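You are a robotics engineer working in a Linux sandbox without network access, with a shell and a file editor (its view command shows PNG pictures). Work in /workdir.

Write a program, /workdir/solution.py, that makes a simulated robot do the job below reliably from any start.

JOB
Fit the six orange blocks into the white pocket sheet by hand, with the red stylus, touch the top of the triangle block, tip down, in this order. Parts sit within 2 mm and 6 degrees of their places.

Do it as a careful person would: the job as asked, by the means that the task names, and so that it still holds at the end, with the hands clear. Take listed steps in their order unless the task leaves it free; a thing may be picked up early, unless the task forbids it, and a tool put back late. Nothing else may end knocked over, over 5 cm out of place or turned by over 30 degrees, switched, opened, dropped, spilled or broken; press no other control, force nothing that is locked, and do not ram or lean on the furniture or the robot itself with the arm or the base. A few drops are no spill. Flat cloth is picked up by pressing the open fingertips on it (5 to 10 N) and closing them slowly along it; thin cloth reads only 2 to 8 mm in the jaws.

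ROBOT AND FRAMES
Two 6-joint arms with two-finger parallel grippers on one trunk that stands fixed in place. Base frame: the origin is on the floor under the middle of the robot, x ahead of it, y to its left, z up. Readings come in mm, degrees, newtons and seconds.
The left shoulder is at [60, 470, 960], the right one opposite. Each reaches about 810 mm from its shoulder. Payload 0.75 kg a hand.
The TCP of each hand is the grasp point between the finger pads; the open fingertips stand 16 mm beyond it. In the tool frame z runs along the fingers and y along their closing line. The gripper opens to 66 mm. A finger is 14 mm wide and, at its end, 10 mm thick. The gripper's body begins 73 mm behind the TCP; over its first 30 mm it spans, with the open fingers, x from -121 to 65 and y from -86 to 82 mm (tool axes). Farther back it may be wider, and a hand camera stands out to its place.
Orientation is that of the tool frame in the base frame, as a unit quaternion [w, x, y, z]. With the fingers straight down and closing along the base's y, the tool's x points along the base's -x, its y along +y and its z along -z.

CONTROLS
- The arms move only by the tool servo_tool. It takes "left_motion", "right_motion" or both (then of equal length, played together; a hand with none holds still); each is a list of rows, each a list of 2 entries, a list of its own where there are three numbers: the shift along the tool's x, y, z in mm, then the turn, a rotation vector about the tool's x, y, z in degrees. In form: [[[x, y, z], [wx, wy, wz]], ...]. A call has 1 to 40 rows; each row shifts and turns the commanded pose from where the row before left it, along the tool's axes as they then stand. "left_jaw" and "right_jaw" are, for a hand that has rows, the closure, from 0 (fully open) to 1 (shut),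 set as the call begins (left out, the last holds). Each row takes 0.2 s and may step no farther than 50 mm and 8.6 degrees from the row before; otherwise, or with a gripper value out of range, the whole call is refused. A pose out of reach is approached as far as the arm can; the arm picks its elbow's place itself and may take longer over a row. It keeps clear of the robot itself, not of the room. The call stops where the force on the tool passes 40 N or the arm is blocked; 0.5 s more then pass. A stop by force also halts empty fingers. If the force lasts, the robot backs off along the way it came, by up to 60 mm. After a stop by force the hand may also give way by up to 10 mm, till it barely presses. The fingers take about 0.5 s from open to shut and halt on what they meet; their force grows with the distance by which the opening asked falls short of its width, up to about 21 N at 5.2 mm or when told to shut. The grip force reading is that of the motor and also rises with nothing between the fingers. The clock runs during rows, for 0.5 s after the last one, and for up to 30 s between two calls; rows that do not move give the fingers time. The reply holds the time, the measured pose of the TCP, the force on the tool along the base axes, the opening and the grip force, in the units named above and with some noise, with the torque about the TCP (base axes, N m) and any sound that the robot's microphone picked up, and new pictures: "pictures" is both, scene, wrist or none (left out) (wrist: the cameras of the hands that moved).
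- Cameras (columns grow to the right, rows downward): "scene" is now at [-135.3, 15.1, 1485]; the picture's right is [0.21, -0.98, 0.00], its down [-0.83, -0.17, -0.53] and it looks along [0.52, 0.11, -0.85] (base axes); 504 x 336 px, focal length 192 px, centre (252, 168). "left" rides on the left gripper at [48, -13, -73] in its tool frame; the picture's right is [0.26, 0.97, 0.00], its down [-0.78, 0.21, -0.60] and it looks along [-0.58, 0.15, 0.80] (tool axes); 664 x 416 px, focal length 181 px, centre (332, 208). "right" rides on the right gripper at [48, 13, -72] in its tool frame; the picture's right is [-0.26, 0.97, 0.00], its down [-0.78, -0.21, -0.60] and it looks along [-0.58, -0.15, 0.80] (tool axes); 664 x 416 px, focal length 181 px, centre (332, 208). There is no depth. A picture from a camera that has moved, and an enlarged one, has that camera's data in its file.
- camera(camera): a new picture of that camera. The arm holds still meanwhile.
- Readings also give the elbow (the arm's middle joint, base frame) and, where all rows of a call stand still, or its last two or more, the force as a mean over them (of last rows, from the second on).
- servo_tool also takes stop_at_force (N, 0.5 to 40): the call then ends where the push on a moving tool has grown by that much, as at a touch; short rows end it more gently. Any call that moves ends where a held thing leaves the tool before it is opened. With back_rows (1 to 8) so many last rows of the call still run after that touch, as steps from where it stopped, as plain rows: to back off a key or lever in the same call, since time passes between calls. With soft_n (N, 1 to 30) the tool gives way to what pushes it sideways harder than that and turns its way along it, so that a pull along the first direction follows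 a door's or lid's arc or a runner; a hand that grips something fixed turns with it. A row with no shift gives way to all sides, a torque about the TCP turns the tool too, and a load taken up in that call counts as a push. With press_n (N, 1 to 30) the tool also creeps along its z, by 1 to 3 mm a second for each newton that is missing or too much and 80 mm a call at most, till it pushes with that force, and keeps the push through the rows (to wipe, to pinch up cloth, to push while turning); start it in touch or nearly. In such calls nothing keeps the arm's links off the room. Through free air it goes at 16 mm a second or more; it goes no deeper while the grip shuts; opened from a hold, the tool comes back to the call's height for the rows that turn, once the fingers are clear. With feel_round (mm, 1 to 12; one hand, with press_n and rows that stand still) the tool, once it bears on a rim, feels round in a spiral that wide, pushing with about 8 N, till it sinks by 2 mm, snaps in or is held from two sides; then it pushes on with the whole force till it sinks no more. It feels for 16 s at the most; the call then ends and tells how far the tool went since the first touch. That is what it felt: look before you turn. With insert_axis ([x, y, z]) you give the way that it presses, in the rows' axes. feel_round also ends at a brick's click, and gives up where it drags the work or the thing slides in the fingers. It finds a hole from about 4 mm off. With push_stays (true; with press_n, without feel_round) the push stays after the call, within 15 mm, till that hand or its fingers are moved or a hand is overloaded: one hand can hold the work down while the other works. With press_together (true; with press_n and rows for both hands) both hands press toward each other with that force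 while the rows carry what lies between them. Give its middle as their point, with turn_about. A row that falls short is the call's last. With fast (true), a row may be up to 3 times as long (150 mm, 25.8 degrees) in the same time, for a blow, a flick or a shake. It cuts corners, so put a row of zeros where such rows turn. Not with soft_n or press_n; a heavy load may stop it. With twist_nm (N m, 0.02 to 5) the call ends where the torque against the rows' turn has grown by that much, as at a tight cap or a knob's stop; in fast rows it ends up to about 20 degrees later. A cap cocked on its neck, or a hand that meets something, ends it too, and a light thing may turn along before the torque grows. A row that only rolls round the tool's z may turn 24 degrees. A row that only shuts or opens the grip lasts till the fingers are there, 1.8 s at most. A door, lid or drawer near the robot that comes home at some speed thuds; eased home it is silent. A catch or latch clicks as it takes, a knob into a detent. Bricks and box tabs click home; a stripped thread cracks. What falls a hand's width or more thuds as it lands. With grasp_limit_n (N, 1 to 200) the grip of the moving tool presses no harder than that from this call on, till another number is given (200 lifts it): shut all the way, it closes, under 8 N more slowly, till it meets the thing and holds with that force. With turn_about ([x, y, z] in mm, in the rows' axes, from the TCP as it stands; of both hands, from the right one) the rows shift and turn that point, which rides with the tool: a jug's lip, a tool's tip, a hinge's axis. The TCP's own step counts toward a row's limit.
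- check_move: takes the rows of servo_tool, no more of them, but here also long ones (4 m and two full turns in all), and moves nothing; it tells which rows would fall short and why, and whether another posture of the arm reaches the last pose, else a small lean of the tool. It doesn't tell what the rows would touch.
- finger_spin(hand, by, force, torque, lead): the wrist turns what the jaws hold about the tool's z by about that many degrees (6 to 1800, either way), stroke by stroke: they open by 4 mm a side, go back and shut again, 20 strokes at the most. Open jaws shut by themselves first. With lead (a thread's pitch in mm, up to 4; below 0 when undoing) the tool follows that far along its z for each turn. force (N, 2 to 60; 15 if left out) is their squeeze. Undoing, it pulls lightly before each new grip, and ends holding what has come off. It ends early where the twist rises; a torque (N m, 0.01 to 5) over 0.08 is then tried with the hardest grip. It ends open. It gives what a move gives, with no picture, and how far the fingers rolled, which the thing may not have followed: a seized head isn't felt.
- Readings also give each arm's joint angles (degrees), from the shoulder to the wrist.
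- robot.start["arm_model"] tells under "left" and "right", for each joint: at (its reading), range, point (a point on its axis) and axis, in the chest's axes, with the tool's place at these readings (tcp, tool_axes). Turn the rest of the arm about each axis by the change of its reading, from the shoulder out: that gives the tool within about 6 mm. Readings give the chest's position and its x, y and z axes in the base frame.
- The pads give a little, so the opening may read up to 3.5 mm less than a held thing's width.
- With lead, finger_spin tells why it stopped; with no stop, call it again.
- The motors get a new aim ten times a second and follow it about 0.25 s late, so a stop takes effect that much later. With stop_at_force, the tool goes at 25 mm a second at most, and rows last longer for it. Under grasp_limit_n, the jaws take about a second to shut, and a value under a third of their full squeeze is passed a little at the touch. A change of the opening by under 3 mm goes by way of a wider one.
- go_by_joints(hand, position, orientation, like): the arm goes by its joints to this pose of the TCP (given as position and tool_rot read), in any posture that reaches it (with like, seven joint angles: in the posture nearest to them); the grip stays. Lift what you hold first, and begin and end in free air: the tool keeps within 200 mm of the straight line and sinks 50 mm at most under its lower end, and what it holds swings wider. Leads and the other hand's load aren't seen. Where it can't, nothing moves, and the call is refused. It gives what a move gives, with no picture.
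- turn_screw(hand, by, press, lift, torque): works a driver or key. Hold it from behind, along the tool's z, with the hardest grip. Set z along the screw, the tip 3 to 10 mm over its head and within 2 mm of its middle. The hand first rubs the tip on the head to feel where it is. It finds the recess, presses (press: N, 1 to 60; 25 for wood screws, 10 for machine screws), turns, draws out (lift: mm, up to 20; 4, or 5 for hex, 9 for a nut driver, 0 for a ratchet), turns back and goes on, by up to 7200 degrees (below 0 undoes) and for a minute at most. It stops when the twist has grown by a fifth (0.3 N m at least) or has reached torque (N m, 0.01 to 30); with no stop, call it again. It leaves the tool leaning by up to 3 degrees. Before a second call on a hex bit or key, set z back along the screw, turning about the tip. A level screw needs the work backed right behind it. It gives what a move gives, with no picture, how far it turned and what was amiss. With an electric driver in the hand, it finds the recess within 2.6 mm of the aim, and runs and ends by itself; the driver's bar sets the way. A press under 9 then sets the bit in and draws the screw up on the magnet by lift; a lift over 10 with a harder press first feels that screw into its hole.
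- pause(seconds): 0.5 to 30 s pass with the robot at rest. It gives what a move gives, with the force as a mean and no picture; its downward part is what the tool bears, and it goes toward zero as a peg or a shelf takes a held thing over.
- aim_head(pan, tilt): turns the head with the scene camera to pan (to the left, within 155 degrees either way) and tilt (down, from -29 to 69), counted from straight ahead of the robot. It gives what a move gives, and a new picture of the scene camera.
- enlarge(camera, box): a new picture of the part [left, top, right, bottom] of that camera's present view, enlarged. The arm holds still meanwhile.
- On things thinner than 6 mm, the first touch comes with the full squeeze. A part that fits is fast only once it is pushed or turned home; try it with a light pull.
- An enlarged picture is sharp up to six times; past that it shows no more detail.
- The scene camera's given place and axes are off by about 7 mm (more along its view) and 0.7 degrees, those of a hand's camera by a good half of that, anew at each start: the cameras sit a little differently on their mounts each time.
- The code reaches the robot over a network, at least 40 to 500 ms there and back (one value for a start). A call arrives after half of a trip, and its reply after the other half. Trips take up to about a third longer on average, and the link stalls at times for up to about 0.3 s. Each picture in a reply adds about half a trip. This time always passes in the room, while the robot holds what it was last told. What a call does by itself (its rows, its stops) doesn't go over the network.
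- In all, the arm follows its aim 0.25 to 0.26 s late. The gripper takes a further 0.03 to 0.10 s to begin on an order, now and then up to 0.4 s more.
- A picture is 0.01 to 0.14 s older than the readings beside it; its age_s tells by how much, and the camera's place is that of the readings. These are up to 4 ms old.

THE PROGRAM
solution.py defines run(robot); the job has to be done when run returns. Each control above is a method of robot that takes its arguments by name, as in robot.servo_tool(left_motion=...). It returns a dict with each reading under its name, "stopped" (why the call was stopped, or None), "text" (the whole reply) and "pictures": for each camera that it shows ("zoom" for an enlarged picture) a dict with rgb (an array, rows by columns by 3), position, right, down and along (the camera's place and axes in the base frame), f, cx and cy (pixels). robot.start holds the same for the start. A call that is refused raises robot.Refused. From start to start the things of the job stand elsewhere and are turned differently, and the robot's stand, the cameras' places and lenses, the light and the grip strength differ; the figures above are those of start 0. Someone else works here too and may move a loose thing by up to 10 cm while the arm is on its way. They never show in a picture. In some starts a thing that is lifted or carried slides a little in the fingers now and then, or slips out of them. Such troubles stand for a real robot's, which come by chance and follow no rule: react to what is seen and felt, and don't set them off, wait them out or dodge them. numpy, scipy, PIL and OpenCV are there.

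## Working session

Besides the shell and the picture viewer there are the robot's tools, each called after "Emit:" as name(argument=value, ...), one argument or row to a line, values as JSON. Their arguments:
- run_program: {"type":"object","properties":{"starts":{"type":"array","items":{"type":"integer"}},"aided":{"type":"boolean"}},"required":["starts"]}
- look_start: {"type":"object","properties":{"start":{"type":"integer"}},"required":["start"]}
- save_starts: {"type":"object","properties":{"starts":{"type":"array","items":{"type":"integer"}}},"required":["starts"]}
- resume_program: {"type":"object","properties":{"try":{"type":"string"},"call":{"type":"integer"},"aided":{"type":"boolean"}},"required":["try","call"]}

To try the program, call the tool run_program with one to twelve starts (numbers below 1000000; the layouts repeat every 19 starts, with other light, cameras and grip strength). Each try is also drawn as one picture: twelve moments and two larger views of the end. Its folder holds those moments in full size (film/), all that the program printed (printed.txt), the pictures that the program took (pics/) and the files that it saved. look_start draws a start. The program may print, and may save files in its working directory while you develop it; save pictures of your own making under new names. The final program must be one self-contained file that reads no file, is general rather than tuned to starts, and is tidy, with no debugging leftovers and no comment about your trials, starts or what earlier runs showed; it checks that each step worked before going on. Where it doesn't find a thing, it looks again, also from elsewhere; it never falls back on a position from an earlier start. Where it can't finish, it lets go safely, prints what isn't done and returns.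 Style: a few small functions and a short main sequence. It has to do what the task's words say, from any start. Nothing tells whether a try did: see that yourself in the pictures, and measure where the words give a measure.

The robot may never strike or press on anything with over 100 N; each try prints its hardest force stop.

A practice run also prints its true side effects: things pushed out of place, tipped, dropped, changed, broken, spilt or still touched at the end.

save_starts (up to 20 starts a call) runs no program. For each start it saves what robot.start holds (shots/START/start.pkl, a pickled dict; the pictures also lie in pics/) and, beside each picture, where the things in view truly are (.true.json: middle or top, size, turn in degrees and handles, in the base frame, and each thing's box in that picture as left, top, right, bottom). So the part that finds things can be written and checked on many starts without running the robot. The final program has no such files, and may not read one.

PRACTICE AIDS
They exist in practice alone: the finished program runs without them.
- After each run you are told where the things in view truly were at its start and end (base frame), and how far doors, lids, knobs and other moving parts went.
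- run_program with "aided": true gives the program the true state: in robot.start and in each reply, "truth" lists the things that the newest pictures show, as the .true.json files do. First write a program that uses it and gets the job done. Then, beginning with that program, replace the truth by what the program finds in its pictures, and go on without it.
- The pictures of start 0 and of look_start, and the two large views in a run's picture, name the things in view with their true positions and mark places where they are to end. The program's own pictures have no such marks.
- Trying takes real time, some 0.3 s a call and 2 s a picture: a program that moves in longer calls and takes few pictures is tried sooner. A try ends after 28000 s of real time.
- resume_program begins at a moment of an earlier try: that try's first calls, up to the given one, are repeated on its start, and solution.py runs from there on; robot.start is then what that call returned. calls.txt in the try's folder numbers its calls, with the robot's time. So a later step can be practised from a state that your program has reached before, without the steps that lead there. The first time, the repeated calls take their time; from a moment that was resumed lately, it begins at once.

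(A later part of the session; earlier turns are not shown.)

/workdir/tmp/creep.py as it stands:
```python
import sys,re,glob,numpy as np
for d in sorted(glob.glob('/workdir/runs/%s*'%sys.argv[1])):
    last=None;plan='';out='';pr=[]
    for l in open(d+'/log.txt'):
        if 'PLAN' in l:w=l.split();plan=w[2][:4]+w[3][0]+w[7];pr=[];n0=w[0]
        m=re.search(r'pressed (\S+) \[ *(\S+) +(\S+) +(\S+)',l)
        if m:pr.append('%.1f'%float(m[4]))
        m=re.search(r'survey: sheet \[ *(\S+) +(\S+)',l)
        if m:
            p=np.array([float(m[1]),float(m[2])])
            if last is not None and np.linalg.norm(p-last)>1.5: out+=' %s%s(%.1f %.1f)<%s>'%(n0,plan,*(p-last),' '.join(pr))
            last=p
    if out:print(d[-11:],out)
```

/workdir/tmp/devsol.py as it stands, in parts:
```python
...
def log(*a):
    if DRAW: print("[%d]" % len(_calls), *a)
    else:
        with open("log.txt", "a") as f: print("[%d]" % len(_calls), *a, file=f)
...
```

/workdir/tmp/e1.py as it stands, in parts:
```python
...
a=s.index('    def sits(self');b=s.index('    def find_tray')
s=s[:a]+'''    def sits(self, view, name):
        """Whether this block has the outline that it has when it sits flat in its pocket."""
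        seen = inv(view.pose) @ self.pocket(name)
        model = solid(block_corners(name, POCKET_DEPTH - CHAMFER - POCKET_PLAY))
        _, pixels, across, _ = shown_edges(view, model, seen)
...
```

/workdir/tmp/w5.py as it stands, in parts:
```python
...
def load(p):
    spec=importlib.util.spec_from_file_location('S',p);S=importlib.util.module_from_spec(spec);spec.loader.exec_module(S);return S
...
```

Emit:
run_program(
  starts=[17,36,55,93,4,13],
  aided=true,
)

```text
start 17: the program ran to its end; ended at 740 s after 405 calls; force stops 0; side effects: none; picture: runs/056_start17/film.png
truly, at the start (base frame, mm): square block middle [515.0, -95.0, 763.0], turned -84.0 degrees; triangle block middle [496.0, -256.0, 759.0], turned -47.0 degrees; semicircle block middle [380.0, -83.0, 759.0], turned -88.0 degrees; pentagon block middle [517.0, -31.0, 763.0], turned -95.0 degrees; diamond block middle [466.0, -99.0, 763.0], turned -96.0 degrees; trapezoid block middle [624.0, -142.0, 759.0], turned -146.0 degrees; red stylus middle [598.0, -77.0, 808.0], turned -94.0 degrees; block tray middle [480.0, -95.0, 754.0], turned -90.0 degrees; pocket sheet middle [505.0, 145.0, 756.0], turned -90.0 degrees; stylus stand middle [599.0, -77.0, 772.0], turned -94.0 degrees; power switch middle [673.0, -123.0, 805.0], turned to 12.0 degrees (shut -12.0, open 12.0); right latch lever middle [671.0, -45.0, 822.0], turned to -0.0 degrees (shut 0.0, open 110.0)
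truly, at the end (base frame, mm): square block middle [474.0, 212.0, 765.0], turned 147.0 degrees; triangle block middle [553.0, 145.0, 765.0], turned -66.0 degrees; semicircle block middle [547.0, 71.0, 765.0], turned -129.0 degrees; pentagon block middle [476.0, 74.0, 765.0], turned -70.0 degrees; diamond block middle [546.0, 213.0, 765.0], turned -38.0 degrees; trapezoid block middle [475.0, 143.0, 765.0], turned -62.0 degrees; red stylus middle [597.0, -76.0, 808.0], turned -94.0 degrees
truly, parts that move: power switch turns from -12 (shut) to 12 (open) degrees: 12 at the start, 12 to 12 on the way, 12 at the end; right latch lever turns from 0 (shut) to 110 (open) degrees: -0 at the start, -0 to -0 on the way, -0 at the end; right latch loop turns from 0 (shut) to 170 (open) degrees: 0 at the start, 0 to 0 on the way, 0 at the end; left latch lever turns from 0 (shut) to 110 (open) degrees: -0 at the start, -0 to -0 on the way, -0 at the end; carrying handle turns from 0 (shut) to 90 (open) degrees: -0 at the start, -0 to -0 on the way, -0 at the end; stop button rim turns from 0 (shut) to 50 (open) degrees: -0 at the start, -0 to -0 on the way, -0 at the end; left latch loop turns from 0 (shut) to 170 (open) degrees: 0 at the start, 0 to 0 on the way, 0 at the end; emergency stop button slides from 0 (shut) to 4 (open) mm: -0 at the start, -0 to -0 on the way, -0 at the end
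Done.
real time 770 s, calls 405, pictures 165

start 36: the program ran to its end; ended at 723 s after 420 calls; force stops 0; side effects: none; picture: runs/056_start36/film.png
truly, at the start (base frame, mm): square block middle [515.0, -95.0, 763.0], turned -84.0 degrees; triangle block middle [496.0, -256.0, 759.0], turned -47.0 degrees; semicircle block middle [380.0, -83.0, 759.0], turned -88.0 degrees; pentagon block middle [517.0, -31.0, 763.0], turned -95.0 degrees; diamond block middle [466.0, -99.0, 763.0], turned -96.0 degrees; trapezoid block middle [624.0, -142.0, 759.0], turned -146.0 degrees; red stylus middle [598.0, -77.0, 808.0], turned -94.0 degrees; block tray middle [480.0, -95.0, 754.0], turned -90.0 degrees; pocket sheet middle [505.0, 145.0, 756.0], turned -90.0 degrees; stylus stand middle [599.0, -77.0, 772.0], turned -94.0 degrees; power switch middle [673.0, -123.0, 805.0], turned to 12.0 degrees (shut -12.0, open 12.0); right latch lever middle [671.0, -45.0, 822.0], turned to -0.0 degrees (shut 0.0, open 110.0); carrying handle middle [669.0, 115.0, 789.0], turned to -0.0 degrees (shut 0.0, open 90.0); stop button rim middle [739.0, -146.0, 854.0], turned to -0.0 degrees (shut 0.0, open 50.0); emergency stop button middle [739.0, -146.0, 854.0], slid to -0.0 (shut 0.0, open 4.0); left latch lever middle [671.0, 275.0, 822.0], turned to -0.0 degrees (shut 0.0, open 110.0)
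truly, at the end (base frame, mm): square block middle [468.0, 216.0, 765.0], turned 57.0 degrees; triangle block middle [546.0, 148.0, 765.0], turned -66.0 degrees; semicircle block middle [542.0, 75.0, 765.0], turned -128.0 degrees; pentagon block middle [471.0, 76.0, 765.0], turned -70.0 degrees; diamond block middle [541.0, 216.0, 765.0], turned -37.0 degrees; trapezoid block middle [468.0, 146.0, 765.0], turned -62.0 degrees; red stylus middle [597.0, -75.0, 808.0], turned -95.0 degrees
truly, parts that move: power switch turns from -12 (shut) to 12 (open) degrees: 12 at the start, 12 to 12 on the way, 12 at the end; right latch lever turns from 0 (shut) to 110 (open) degrees: -0 at the start, -0 to -0 on the way, -0 at the end; carrying handle turns from 0 (shut) to 90 (open) degrees: -0 at the start, -0 to -0 on the way, -0 at the end; stop button rim turns from 0 (shut) to 50 (open) degrees: -0 at the start, -0 to -0 on the way, -0 at the end; emergency stop button slides from 0 (shut) to 4 (open) mm: -0 at the start, -0 to -0 on the way, -0 at the end; left latch lever turns from 0 (shut) to 110 (open) degrees: -0 at the start, -0 to -0 on the way, -0 at the end; capture key slides from 0 (shut) to 3 (open) mm: -0 at the start, -0 to -0 on the way, -0 at the end; left latch loop turns from 0 (shut) to 170 (open) degrees: 0 at the start, 0 to 0 on the way, 0 at the end
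Trouble: the triangle block is not where it was seen
Done.
real time 781 s, calls 420, pictures 167

start 55: the program ran to its end; ended at 791 s after 405 calls; force stops 0; side effects: none; picture: runs/056_start55/film.png
truly, at the start (base frame, mm): square block middle [515.0, -95.0, 763.0], turned -84.0 degrees; triangle block middle [496.0, -256.0, 759.0], turned -47.0 degrees; semicircle block middle [380.0, -83.0, 759.0], turned -88.0 degrees; pentagon block middle [517.0, -31.0, 763.0], turned -95.0 degrees; diamond block middle [466.0, -99.0, 763.0], turned -96.0 degrees; trapezoid block middle [624.0, -142.0, 759.0], turned -146.0 degrees; red stylus middle [598.0, -77.0, 808.0], turned -94.0 degrees; block tray middle [480.0, -95.0, 754.0], turned -90.0 degrees; pocket sheet middle [505.0, 145.0, 756.0], turned -90.0 degrees; stylus stand middle [599.0, -77.0, 772.0], turned -94.0 degrees
truly, at the end (base frame, mm): square block middle [471.0, 213.0, 765.0], turned 147.0 degrees; triangle block middle [550.0, 146.0, 765.0], turned -66.0 degrees; semicircle block middle [544.0, 72.0, 765.0], turned -128.0 degrees; pentagon block middle [473.0, 74.0, 765.0], turned -70.0 degrees; diamond block middle [544.0, 214.0, 765.0], turned -38.0 degrees; trapezoid block middle [471.0, 144.0, 765.0], turned -62.0 degrees; red stylus middle [597.0, -77.0, 808.0], turned -96.0 degrees
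truly, parts that move: carrying handle turns from 0 (shut) to 90 (open) degrees: -0 at the start, -0 to -0 on the way, -0 at the end; left latch lever turns from 0 (shut) to 110 (open) degrees: -0 at the start, -0 to -0 on the way, -0 at the end; right latch lever turns from 0 (shut) to 110 (open) degrees: -0 at the start, -0 to -0 on the way, -0 at the end; right latch loop turns from 0 (shut) to 170 (open) degrees: 0 at the start, 0 to 0 on the way, 0 at the end; power switch turns from -12 (shut) to 12 (open) degrees: 12 at the start, 12 to 12 on the way, 12 at the end; stop button rim turns from 0 (shut) to 50 (open) degrees: -0 at the start, -0 to -0 on the way, -0 at the end; left latch loop turns from 0 (shut) to 170 (open) degrees: 0 at the start, 0 to 0 on the way, 0 at the end; emergency stop button slides from 0 (shut) to 4 (open) mm: -0 at the start, -0 to -0 on the way, -0 at the end
Trouble: the left arm does not reach there
Done.
real time 771 s, calls 405, pictures 159

start 93: the program ran to its end; ended at 665 s after 397 calls; force stops 0; side effects: none; picture: runs/056_start93/film.png
truly, at the start (base frame, mm): square block middle [515.0, -95.0, 763.0], turned -84.0 degrees; triangle block middle [496.0, -256.0, 759.0], turned -47.0 degrees; semicircle block middle [380.0, -83.0, 759.0], turned -88.0 degrees; pentagon block middle [517.0, -31.0, 763.0], turned -95.0 degrees; diamond block middle [466.0, -99.0, 763.0], turned -96.0 degrees; trapezoid block middle [624.0, -142.0, 759.0], turned -146.0 degrees; red stylus middle [599.0, -76.0, 808.0], turned -94.0 degrees; pocket sheet middle [505.0, 145.0, 756.0], turned -90.0 degrees; block tray middle [480.0, -95.0, 754.0], turned -90.0 degrees; stylus stand middle [599.0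, -77.0, 772.0], turned -94.0 degrees; carrying handle middle [669.0, 115.0, 789.0], turned to -0.0 degrees (shut 0.0, open 90.0); right latch lever middle [671.0, -45.0, 822.0], turned to -0.0 degrees (shut 0.0, open 110.0); right latch loop middle [671.0, -45.0, 809.0], turned to 0.0 degrees (shut 0.0, open 170.0); left latch lever middle [671.0, 275.0, 822.0], turned to -0.0 degrees (shut 0.0, open 110.0); left latch loop middle [671.0, 275.0, 809.0], turned to 0.0 degrees (shut 0.0, open 170.0); power switch middle [673.0, -123.0, 805.0], turned to 12.0 degrees (shut -12.0, open 12.0)
truly, at the end (base frame, mm): square block middle [473.0, 214.0, 765.0], turned 57.0 degrees; triangle block middle [550.0, 145.0, 765.0], turned -66.0 degrees; semicircle block middle [545.0, 72.0, 765.0], turned -128.0 degrees; pentagon block middle [473.0, 74.0, 765.0], turned -70.0 degrees; diamond block middle [544.0, 214.0, 765.0], turned -38.0 degrees; trapezoid block middle [472.0, 144.0, 765.0], turned -62.0 degrees; red stylus middle [599.0, -73.0, 808.0], turned -85.0 degrees
truly, parts that move: carrying handle turns from 0 (shut) to 90 (open) degrees: -0 at the start, -0 to -0 on the way, -0 at the end; right latch lever turns from 0 (shut) to 110 (open) degrees: -0 at the start, -0 to -0 on the way, -0 at the end; right latch loop turns from 0 (shut) to 170 (open) degrees: 0 at the start, 0 to 0 on the way, 0 at the end; left latch lever turns from 0 (shut) to 110 (open) degrees: -0 at the start, -0 to -0 on the way, -0 at the end; left latch loop turns from 0 (shut) to 170 (open) degrees: 0 at the start, 0 to 0 on the way, 0 at the end; power switch turns from -12 (shut) to 12 (open) degrees: 12 at the start, 12 to 12 on the way, 12 at the end; stop button rim turns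 from 0 (shut) to 50 (open) degrees: -0 at the start, -0 to -0 on the way, -0 at the end; emergency stop button slides from 0 (shut) to 4 (open) mm: -0 at the start, -0 to -0 on the way, -0 at the end
Done.
real time 719 s, calls 397, pictures 155

start 4: the program ran to its end; ended at 464 s after 290 calls; force stops 0; side effects: none; picture: runs/056_start4/film.png
truly, at the start (base frame, mm): square block middle [428.0, -189.0, 759.0], turned 106.0 degrees; triangle block middle [333.0, -313.0, 759.0], turned -33.0 degrees; semicircle block middle [228.0, -117.0, 759.0], turned -88.0 degrees; pentagon block middle [371.0, -103.0, 763.0], turned 97.0 degrees; diamond block middle [295.0, -145.0, 763.0], turned -6.0 degrees; trapezoid block middle [365.0, -209.0, 763.0], turned -104.0 degrees; red stylus middle [466.0, -119.0, 808.0], turned -92.0 degrees; pocket sheet middle [355.0, 95.0, 756.0], turned -90.0 degrees; carrying handle middle [519.0, 65.0, 789.0], turned to -0.0 degrees (shut 0.0, open 90.0); right latch lever middle [521.0, -95.0, 822.0], turned to -0.0 degrees (shut 0.0, open 110.0); block tray middle [330.0, -145.0, 754.0], turned -90.0 degrees; stylus stand middle [466.0, -119.0, 772.0], turned -92.0 degrees; left latch lever middle [521.0, 225.0, 822.0], turned to -0.0 degrees (shut 0.0, open 110.0); left latch loop middle [521.0, 225.0, 809.0], turned to 0.0 degrees (shut 0.0, open 170.0); stop button rim middle [589.0, -196.0, 854.0], turned to -0.0 degrees (shut 0.0, open 50.0); emergency stop button middle [589.0, -196.0, 854.0], slid to -0.0 (shut 0.0, open 4.0)
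truly, at the end (base frame, mm): square block middle [313.0, 178.0, 765.0], turned 145.0 degrees; triangle block middle [387.0, 108.0, 765.0], turned -68.0 degrees; semicircle block middle [380.0, 35.0, 765.0], turned -130.0 degrees; pentagon block middle [306.0, 37.0, 765.0], turned 144.0 degrees; diamond block middle [384.0, 176.0, 765.0], turned 140.0 degrees; trapezoid block middle [310.0, 109.0, 765.0], turned -64.0 degrees; red stylus middle [467.0, -119.0, 808.0], turned -93.0 degrees; save key middle [586.0, -471.0, 776.0], slid to -0.0 (shut 0.0, open 3.0); left latch lever middle [521.0, 225.0, 822.0], turned to -0.0 degrees (shut 0.0, open 110.0); calibrate key middle [586.0, -437.0, 776.0], slid to -0.0 (shut 0.0, open 3.0); left latch loop middle [521.0, 225.0, 809.0], turned to 0.0 degrees (shut 0.0, open 170.0); touch pointer middle [535.0, -625.0, 755.0], turned -90.0 degrees; vision keypad middle [600.0, -420.0, 762.0], turned -90.0 degrees; memory stick middle [594.0, -523.0, 754.0], turned -82.0 degrees; keypad cord middle [582.0, -300.0, 760.0]; stop button rim middle [589.0, -196.0, 854.0], turned to -0.0 degrees (shut 0.0, open 50.0)
truly, parts that move: carrying handle turns from 0 (shut) to 90 (open) degrees: -0 at the start, -0 to -0 on the way, -0 at the end; right latch lever turns from 0 (shut) to 110 (open) degrees: -0 at the start, -0 to -0 on the way, -0 at the end; left latch lever turns from 0 (shut) to 110 (open) degrees: -0 at the start, -0 to -0 on the way, -0 at the end; left latch loop turns from 0 (shut) to 170 (open) degrees: 0 at the start, 0 to 0 on the way, 0 at the end; stop button rim turns from 0 (shut) to 50 (open) degrees: -0 at the start, -0 to -0 on the way, -0 at the end; emergency stop button slides from 0 (shut)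 to 4 (open) mm: -0 at the start, -0 to -0 on the way, -0 at the end; power switch turns from -12 (shut) to 12 (open) degrees: 12 at the start, 12 to 12 on the way, 12 at the end; capture key slides from 0 (shut) to 3 (open) mm: -0 at the start, -0 to -0 on the way, -0 at the end
Trouble: the right arm fell short: stopped in row 7 (right hand): the held thing left the tool; the commanded pose is now the measured one
Done.
real time 513 s, calls 290, pictures 121

start 13: the program ran to its end; ended at 589 s after 332 calls; force stops 0; side effects: none; picture: runs/056_start13/film.png
truly, at the start (base frame, mm): square block middle [365.0, -95.0, 763.0], turned -84.0 degrees; triangle block middle [247.0, -206.0, 759.0], turned -23.0 degrees; semicircle block middle [240.0, -15.0, 759.0], turned -102.0 degrees; pentagon block middle [355.0, -38.0, 763.0], turned -164.0 degrees; diamond block middle [295.0, -95.0, 763.0], turned -6.0 degrees; trapezoid block middle [444.0, -219.0, 759.0], turned -149.0 degrees; red stylus middle [484.0, -68.0, 808.0], turned -119.0 degrees; power switch middle [523.0, -123.0, 805.0], turned to 12.0 degrees (shut -12.0, open 12.0); block tray middle [330.0, -95.0, 754.0], turned -90.0 degrees; right latch lever middle [521.0, -45.0, 822.0], turned to -0.0 degrees (shut 0.0, open 110.0); stop button rim middle [589.0, -146.0, 854.0], turned to -0.0 degrees (shut 0.0, open 50.0); emergency stop button middle [589.0, -146.0, 854.0], slid to -0.0 (shut 0.0, open 4.0); stylus stand middle [484.0, -68.0, 772.0], turned -119.0 degrees; pocket sheet middle [355.0, 145.0, 756.0], turned -90.0 degrees; carrying handle middle [519.0, 115.0, 789.0], turned to -0.0 degrees (shut 0.0, open 90.0); keypad cord middle [582.0, -250.0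, 760.0]
truly, at the end (base frame, mm): square block middle [322.0, 212.0, 765.0], turned -123.0 degrees; triangle block middle [400.0, 144.0, 765.0], turned -66.0 degrees; semicircle block middle [396.0, 71.0, 765.0], turned -127.0 degrees; pentagon block middle [323.0, 70.0, 765.0], turned -142.0 degrees; diamond block middle [394.0, 212.0, 765.0], turned -38.0 degrees; trapezoid block middle [322.0, 141.0, 765.0], turned -62.0 degrees; red stylus middle [483.0, -69.0, 808.0], turned -113.0 degrees; left latch lever middle [521.0, 275.0, 822.0], turned to -0.0 degrees (shut 0.0, open 110.0); touch pointer middle [535.0, -575.0, 755.0], turned -90.0 degrees; memory stick middle [594.0, -473.0, 754.0], turned -82.0 degrees; vision keypad middle [600.0, -370.0, 762.0], turned -90.0 degrees; pocket sheet middle [358.0, 141.0, 756.0], turned -90.0 degrees; keypad cord middle [582.0, -250.0, 760.0]
truly, parts that move: power switch turns from -12 (shut) to 12 (open) degrees: 12 at the start, 12 to 12 on the way, 12 at the end; right latch lever turns from 0 (shut) to 110 (open) degrees: -0 at the start, -0 to -0 on the way, -0 at the end; stop button rim turns from 0 (shut) to 50 (open) degrees: -0 at the start, -0 to -0 on the way, -0 at the end; emergency stop button slides from 0 (shut) to 4 (open) mm: -0 at the start, -0 to -0 on the way, -0 at the end; carrying handle turns from 0 (shut) to 90 (open) degrees: -0 at the start, -0 to -0 on the way, -0 at the end; capture key slides from 0 (shut) to 3 (open) mm: -0 at the start, -0 to -0 on the way, -0 at the end; left latch lever turns from 0 (shut) to 110 (open) degrees: -0 at the start, -0 to -0 on the way, -0 at the end; left latch loop turns from 0 (shut) to 170 (open) degrees: 0 at the start, 0 to 0 on the way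, 0 at the end
Trouble: the trapezoid block is not where it was seen
Done.
real time 626 s, calls 332, pictures 139
```

```bash
cd /workdir; cp tmp/final_b.py solution.py; cp -r dev dev_056; python3 tmp/creep.py 056; grep -h "PLAN semi" runs/056*/log.txt | cut -c1-60; n=$(grep -n "TROUBLE" runs/056_start4/log.txt | head -1 | cut -d: -f1); sed -n "$((n-22)),$((n+12))p" runs/056_start4/log.txt | grep -v "sits\|stance" | cut -c1-150
```

```text
056_start13  [186]semil0(2.8 -2.9)<4.2 4.2 5.0 4.8 4.6 4.4>
056_start17  [252]trapl16(3.8 -2.5)<5.1 4.4 5.0 5.0 5.1 0.3>
/056_start4  [62]trapr8(-10.4 10.5)<> [252]stylr32(0.6 1.4)<-1.0 -0.2 0.8>
056_start55  [72]trial24(2.2 -1.4)<4.6 4.6 -0.1>
056_start93  [155]squal16(2.5 -1.4)<4.3 4.7 0.6>
[186] PLAN semicircle left cost 5.5 tilt 0 [391.41  76.53 75
[306] PLAN semicircle right cost 14.8 tilt 0 [ 483.07 -100.0
[330] PLAN semicircle right cost 13.7 tilt 40 [545.71  67.68
[327] PLAN semicircle right cost 23.6 tilt 0 [434.68 -70.07 
[351] PLAN semicircle right cost 13.7 tilt 40 [535.7   65.27
[89] PLAN semicircle right cost 4.2 tilt 8 [376.71  44.57 76
[319] PLAN semicircle right cost 16.2 tilt 0 [487.37 -99.18 
[342] PLAN semicircle right cost 13.7 tilt 40 [548.57  65.59
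[309] PLAN semicircle right cost 23.8 tilt 0 [441.92 -56.12 
[332] PLAN semicircle right cost 13.7 tilt 40 [543.03  77.52
[58]   tray 1.14 [ 332.52 -135.46  755.78]
[61]   trapezoid 1.00 [ 363.82 -198.29  759.88] yaw -103.8 lean 0.0  next 0.7
[61]   triangle 1.00 [ 330.43 -307.78  754.33] yaw 86.5 lean 0.1  next 0.5
[61]   diamond 0.99 [ 293.63 -134.55  760.17] yaw 174.2 lean 0.0  next 0.44
[61]   semicircle 0.96 [ 226.82 -106.89  754.24] yaw -86.8 lean 0.1  next 0.53
[61]   square 0.88 [ 426.31 -178.2   754.96] yaw 13.6 lean 6.2  next 0.36
[62]   stylus 0.91 [ 464.67 -108.12  763.5 ] [-0.  0.  1.]
[62] survey: sheet [353.11 105.1  767.78] -89.87 seated ['pentagon'] loose ['diamond', 'semicircle', 'square', 'trapezoid', 'triangle']
[62]   from [ 363.82 -198.29  759.88] [ 0. -0.  1.] [-2.21 -6.98 25.82]
[62] PLAN trapezoid right cost 1.6 tilt 8 [317.11 105.02 761.78]  lean 0
[65]   see trapezoid 1.00 [-1.01 -0.08 -1.86] [ 0.02 -0.01 -0.04]
[66]    settle 1.95 1.52 [-0.09 -0.2  -0.01  0.11 -0.34 -0.24]
[67]   see trapezoid 0.96 [ 0.06  0.18 -0.16] [0.   0.07 0.13]
[68]    settle 1.03 0.40 [-0.09 -0.08  0.04 -0.12  0.08 -0.08]
[69]   sunk [-0.66  1.34 -0.17]
[70]   gripped gap 39.4 of 40.9 [ 0.71  1.83 -0.25]
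[71]   held trapezoid 0.96 gap 39.4 [-2.16  0.99  0.06 -0.08  0.14 -0.18]
[75]   calib right share 0.98 [0.98 0.98 0.98] [ 0.1  -0.48 -0.46] [-0.04 -0.07 -0.04]
[76]   held trapezoid 0.98 gap 39.4 [-0.12 -0.08 -0.21 -0.05  0.14  0.07]
[77]    settle 3.43 3.89 [ 0.09  0.19 -1.08 -0.11  0.32 -0.01]
[78] STOPPED stopped in row 7 (right hand): the held thing left the tool; the commanded pose is now the measured one
[78] LAG [-0.1  -0.22  0.4   0.08 -0.9   0.1 ] [65.88 72.67 28.2   0.68 71.29 18.07]
[79] TROUBLE the right arm fell short: stopped in row 7 (right hand): the held thing left the tool; the commanded pose is now the measured one
[85] sheet share 0.95
[85]   tray 1.13 [ 332.54 -135.46  755.78]
[88]   diamond 0.99 [ 293.61 -134.55  760.22] yaw 174.3 lean 0.0  next 0.39
[88]   triangle 0.99 [ 330.29 -307.7   754.54] yaw 86.5 lean 0.1  next 0.45
[88]   semicircle 0.97 [ 226.83 -106.95  754.28] yaw -86.9 lean 0.1  next 0.41
[88]   square 0.88 [ 426.33 -178.17  754.95] yaw 13.8 lean 6.0  next 0.36
[89]   stylus 0.90 [ 464.69 -108.09  763.51] [-0.  0.  1.]
[89] survey: sheet [342.71 115.56 767.78] -91.63 seated ['pentagon', 'trapezoid'] loose ['diamond', 'semicircle', 'square', 'triangle']
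[89]   from [ 226.83 -106.95  754.28] [0. 0. 1.] [ 2.23  1.5  25.82]
[89] PLAN semicircle right cost 4.2 tilt 8 [376.71  44.57 761.78]  lean 0
```

```bash
cd /workdir; python3 - <<'E'
import pickle
s,c=pickle.load(open('runs/056_start4/calls.pkl','rb'))
for i in range(76,82):print(i+1,c[i][0],c[i][1].get('right_jaw'),c[i][2]['right_finger_gap'],c[i][2]['right_position'],c[i][2]['right_wrist_force'])
E
awk -F'[][]' '$2>=186 && $2<=235' runs/056_start13/log.txt | grep "pressed\|held\|gripped\|calib" | cut -c1-100 | sed 's/\(calib left share [0-9.]*\) \[[^]]*\]/\1/';  awk -F'[][]' '$2>=252 && $2<=303' runs/056_start17/log.txt | grep "pressed\|held\|gripped" | cut -c1-100
```

```text
77 servo_tool None 39.4 [309.6, 89.6, 793.3] [-0.9, -3.9, 1.8]
78 servo_tool None 0.0 [308.8, 91.3, 796.6] [-2.1, -4.7, -0.2]
79 go_by_joints None 0.0 [308.9, 90.8, 794.9] [0.4, 1.9, -0.4]
80 servo_tool 0.22949429723090597 51.2 [308.7, 90.4, 795.1] [0.6, 0.5, -1.0]
81 servo_tool None 51.2 [307.8, 89.3, 828.1] [0.5, 0.6, -2.5]
82 servo_tool None 51.2 [312.4, -474.2, 1027.2] [0.3, -0.2, -1.6]
[194]   gripped gap 20.3 of 22.0 [-0.26  1.05  0.5 ]
[195]   held semicircle 0.95 gap 20.3 [-0.98 -0.18  0.62 -0.02 -0.02  0.22]
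[199]   calib left share 1.00 [-0.25  0.43 -0.02] [0.07 0.05 0.05]
[200]   held semicircle 1.00 gap 20.3 [-0.14 -0.08  0.28 -0.02 -0.   -0.32]
[202]   calib left share 1.00 [-0.1  -0.1   0.01] [-0.03  0.02  0.  ]
[203]   held semicircle 1.00 gap 20.6 [-0.03 -0.11 -0.02  0.04  0.    0.12]
[205]   pressed 2.5 [ 0.16  0.6   4.19  0.2   0.07 -0.06]
[207]   calib left share 1.00 [-0.4   0.21  0.03] [ 0.03 -0.01 -0.06]
[208]   held semicircle 1.00 gap 20.6 [-0.01 -0.02  0.09 -0.01  0.   -0.06]
[210]   pressed 2.5 [ 0.62  0.24  4.24 -0.12 -0.01 -0.19]
[212]   calib left share 1.00 [-1.26  0.86 -0.21] [ 0.06  0.03 -0.08]
[213]   held semicircle 1.00 gap 20.6 [-0.02  0.03 -0.04 -0.    0.    0.16]
[217]   pressed 2.5 [-0.08  1.72  4.98  0.43 -0.01  0.14]
[219]   calib left share 1.00 [-0.38  0.55  0.08] [-0.   -0.01 -0.03]
[220]   held semicircle 0.97 gap 20.6 [-0.02 -0.01 -0.01 -0.01  0.    0.06]
[222]   pressed 2.5 [ 0.53  1.48  4.85  0.43 -0.01  0.06]
[224]   calib left share 1.00 [-0.69  0.68 -0.03] [ 0.01  0.   -0.06]
[225]   held semicircle 1.00 gap 20.5 [ 0.01  0.05 -0.06 -0.01  0.    0.12]
[227]   pressed 2.5 [-0.34  0.9   4.57  0.21  0.09 -0.04]
[229]   calib left share 1.00 [-0.06  0.14  0.27] [-0.03 -0.03 -0.  ]
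[230]   held semicircle 1.00 gap 20.6 [-0.01 -0.02  0.05  0.01  0.   -0.07]
[232]   pressed 2.5 [-0.06  0.45  4.4   0.1   0.03 -0.02]
[261]   gripped gap 23.9 of 25.0 [ 0.82  1.32 -0.99]
[262]   held trapezoid 0.97 gap 23.9 [-0.18  1.19  0.24  0.05  0.04  0.23]
[267]   held trapezoid 0.97 gap 23.9 [ 0.06  0.01 -0.2   0.01  0.04 -0.16]
[270]   held trapezoid 1.00 gap 23.9 [-0.05  0.01  0.04  0.    0.04  0.04]
[272]   pressed 1.905365384816605 [ 2.67  0.74  5.09  0.23 -0.87  0.07]
[275]   held trapezoid 1.00 gap 23.9 [-0.03 -0.01  0.14 -0.01  0.02 -0.08]
[277]   pressed 1.7642299792297536 [ 0.74  0.38  4.37 -0.06 -0.41  0.02]
[280]   held trapezoid 1.00 gap 23.9 [-0.01  0.    0.01 -0.01  0.03  0.01]
[282]   pressed 1.7520068935841664 [ 1.2   0.49  4.96 -0.06 -0.23  0.05]
[285]   held trapezoid 1.00 gap 23.9 [-0.02 -0.01  0.02 -0.    0.03 -0.02]
[288]   pressed 1.7226304729131243 [ 0.79  0.69  5.02  0.28 -0.37  0.12]
[291]   held trapezoid 1.00 gap 23.9 [-0.01 -0.    0.01 -0.01  0.02 -0.02]
[293]   pressed 1.709011983098776 [ 0.87  0.84  5.1   0.05 -0.48  0.28]
[296]   held trapezoid 1.00 gap 23.9 [-0.02  0.    0.02 -0.01  0.03  0.01]
[298]   pressed 1.6806443042340788 [-0.68  0.11  0.35 -0.08  0.01  0.16]
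```

```bash
cd /workdir; cat > tmp/rim.py <<'E'
import sys,re,glob,os,numpy as np
seqs=[]
for d in sorted(glob.glob('/workdir/runs/0*')):
    if not os.path.exists(d+'/log.txt') or int(os.path.basename(d)[:3])<int(sys.argv[1]) or os.path.basename(d)[:3]=='052':continue
    cur=None
    for l in open(d+'/log.txt'):
        if 'PLAN' in l:
            cur=None if 'relay' in l or 'stylus' in l else []
            if cur is not None:seqs.append(cur)
        elif cur is not None and 'pressed' in l:cur.append(np.array(re.findall(r'\[([^\]]*)\]',l)[1].split(),float))
        elif 'TROUBLE' in l:cur=None
seqs=[s for s in seqs if s]
print('presses',np.bincount([len(s) for s in seqs]))
P=[(a,b) for s in seqs for a,b in zip(s,s[1:]) if a[2]>3]
for tag,sel in (('next seated',lambda b:b[2]<2),('next on rim',lambda b:b[2]>=3),('all',lambda b:True)):
    A=np.array([a[:2] for a,b in P if sel(b)]);B=np.array([b[:2] for a,b in P if sel(b)])
    print(tag,len(A),'|r1| %.2f |r2| %.2f slope %.2f'%(np.linalg.norm(A,axis=1).mean(),np.linalg.norm(B,axis=1).mean(),(A*B).sum()/(A*A).sum()))
F=np.array([s[0] for s in seqs]);r=np.linalg.norm(F[:,:2],axis=1)
for lo,hi in zip([0,.5,1,1.5,2,3],[.5,1,1.5,2,3,9]):
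    m=(r>=lo)&(r<hi);print(lo,hi,m.sum(),'fail %.2f'%(F[m,2]>3).mean() if m.any() else '')
for s in seqs:
    if len(s)>2:print(' '.join('(%.1f %.1f|%.1f)'%tuple(p[:3]) for p in s))
E
python3 tmp/rim.py 34
```

```text
presses [  0 326  75  14   3   0   2]
next seated 59 |r1| 1.72 |r2| 0.75 slope 0.08
next on rim 56 |r1| 1.57 |r2| 1.43 slope 0.64
all 117 |r1| 1.64 |r2| 1.08 slope 0.34
0 0.5 96 fail 0.07
0.5 1 161 fail 0.12
1 1.5 97 fail 0.21
1.5 2 31 fail 0.52
2 3 29 fail 0.76
3 9 6 fail 1.00
(0.4 0.8|4.7) (-1.5 1.6|5.7) (-1.1 0.4|3.5)
(2.2 1.1|4.6) (1.3 0.4|4.5) (-0.2 0.4|-0.4)
(-1.0 -2.0|4.3) (-0.9 -2.4|5.5) (0.1 -0.1|-0.1)
(-0.7 0.3|3.5) (-1.5 2.5|4.8) (-0.8 -1.1|-1.2)
(0.0 -0.9|3.8) (0.8 -0.4|-0.8) (-1.1 -2.4|-0.6)
(-0.4 -0.1|3.7) (-0.2 1.6|6.0) (0.2 -1.0|-0.9)
(-1.1 2.7|6.8) (-0.6 1.2|4.8) (-0.5 1.6|5.0) (-0.8 0.8|4.5)
(-0.7 0.3|3.6) (-1.1 0.0|4.4) (-1.4 0.2|4.5) (-0.9 0.2|3.9)
(-1.5 0.3|3.4) (-2.8 -0.2|4.2) (-1.1 0.6|3.5)
(0.4 -1.9|4.3) (0.8 -1.1|4.6) (0.0 -0.1|0.1)
(-0.1 1.4|4.5) (-0.1 0.7|4.5) (0.2 -0.2|0.3)
(-1.1 0.6|4.0) (-0.4 1.5|4.9) (-0.5 -0.4|0.1)
(-1.1 -0.6|3.1) (-0.8 2.4|4.7) (-1.4 0.7|3.2)
(0.2 0.6|4.2) (0.6 0.2|4.2) (-0.1 1.7|5.0) (0.5 1.5|4.8) (-0.3 0.9|4.6) (-0.1 0.5|4.4)
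(2.7 0.7|5.1) (0.7 0.4|4.4) (1.2 0.5|5.0) (0.8 0.7|5.0) (0.9 0.8|5.1) (-0.7 0.1|0.3)
(-2.4 -0.2|4.5) (-2.6 -0.8|4.8) (-3.4 -0.8|4.2)
(0.7 -2.5|4.5) (-0.1 -1.5|4.4) (0.8 -1.9|4.8) (-0.8 -0.0|-0.2)
(0.1 -2.1|4.6) (0.7 -1.3|4.6) (0.1 0.1|-0.1)
(-2.4 0.3|4.3) (-2.0 -0.3|4.7) (0.6 -0.4|0.6)
```

```bash
cd /workdir; ls; ls dev tmp | head -150; cmp solution.py tmp/final_b.py && echo same; wc -l dev/p*.py
```

```text
__pycache__
dev
dev_015
dev_016
dev_027
dev_031
dev_034
dev_038
dev_039
dev_041
dev_046
dev_050
dev_052
dev_056
pics
runs
shots
solution.py
start0
tmp
dev:
__pycache__
base.py
build.sh
harness.py
kin.py
mk_drop.sh
p1_geometry.py
p2_vision.py
p3_arm.py
p4_survey.py
p5_plan.py
p6_skills.py
replay.py
t_askew.py
t_body.py
t_drop.py
t_drop2.py
t_funnel.py
t_pad.py
t_perch.py
t_res.py
t_tip.py
t_tip2.py
t_tmp.py
vis0.py
x1.py

tmp:
__pycache__
a.png
ab.py
all_left.png
all_scene.png
an1.py
an2.py
an3.py
an5.py
an6.py
b.png
b1.py
b1.txt
b2.py
b3.py
b4.py
b5.py
b6.py
b7.py
b8.py
b9.py
bias.pkl
bias.py
bias2.py
bias3.py
bulge_027_start7.pkl
bulge_027_start8.pkl
c.py
cal1.pkl
cal1.py
cal2.py
cal3.pkl
cal3.py
cal4.py
corner.py
creep.py
creep2.py
devsol.py
draw
draw0
draw13
draw19
draw4
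draw5
draw9
e1.py
e2.py
e3.py
e4.py
e5.py
e6.py
e7.py
e8.py
e9.py
f1.py
final_a.py
final_b.py
g.py
h.py
j1.py
j2.py
k1.py
k10.pkl
k10.py
k11.py
k12.py
k13.py
k14.py
k15.py
k16.py
k16a.txt
k16b.txt
k17.py
k18.py
k19.py
k2.py
k20.py
k20a.txt
k20b.txt
k21.py
k21b.txt
k3.py
k4.py
k4a.txt
k4b.txt
k4c.txt
k4d.txt
k5.py
k6.py
k7.py
k7.txt
k8.py
k9.py
k9a.txt
k9b.txt
lib.py
m.py
mk.sh
newsol.py
o1.py
o1.txt
o2.txt
old_solution.py
p0.png
p4.png
patch.py
post.pkl
r.txt
r0.txt
r13.txt
r4.txt
raw.png
rim.py
s1.py
s2.py
s3.py
s4.py
s5.py
sh.py
sits.pkl
sol_034.py
same
  201 dev/p1_geometry.py
  250 dev/p2_vision.py
  216 dev/p3_arm.py
  228 dev/p4_survey.py
  254 dev/p5_plan.py
  380 dev/p6_skills.py
 1529 total
```

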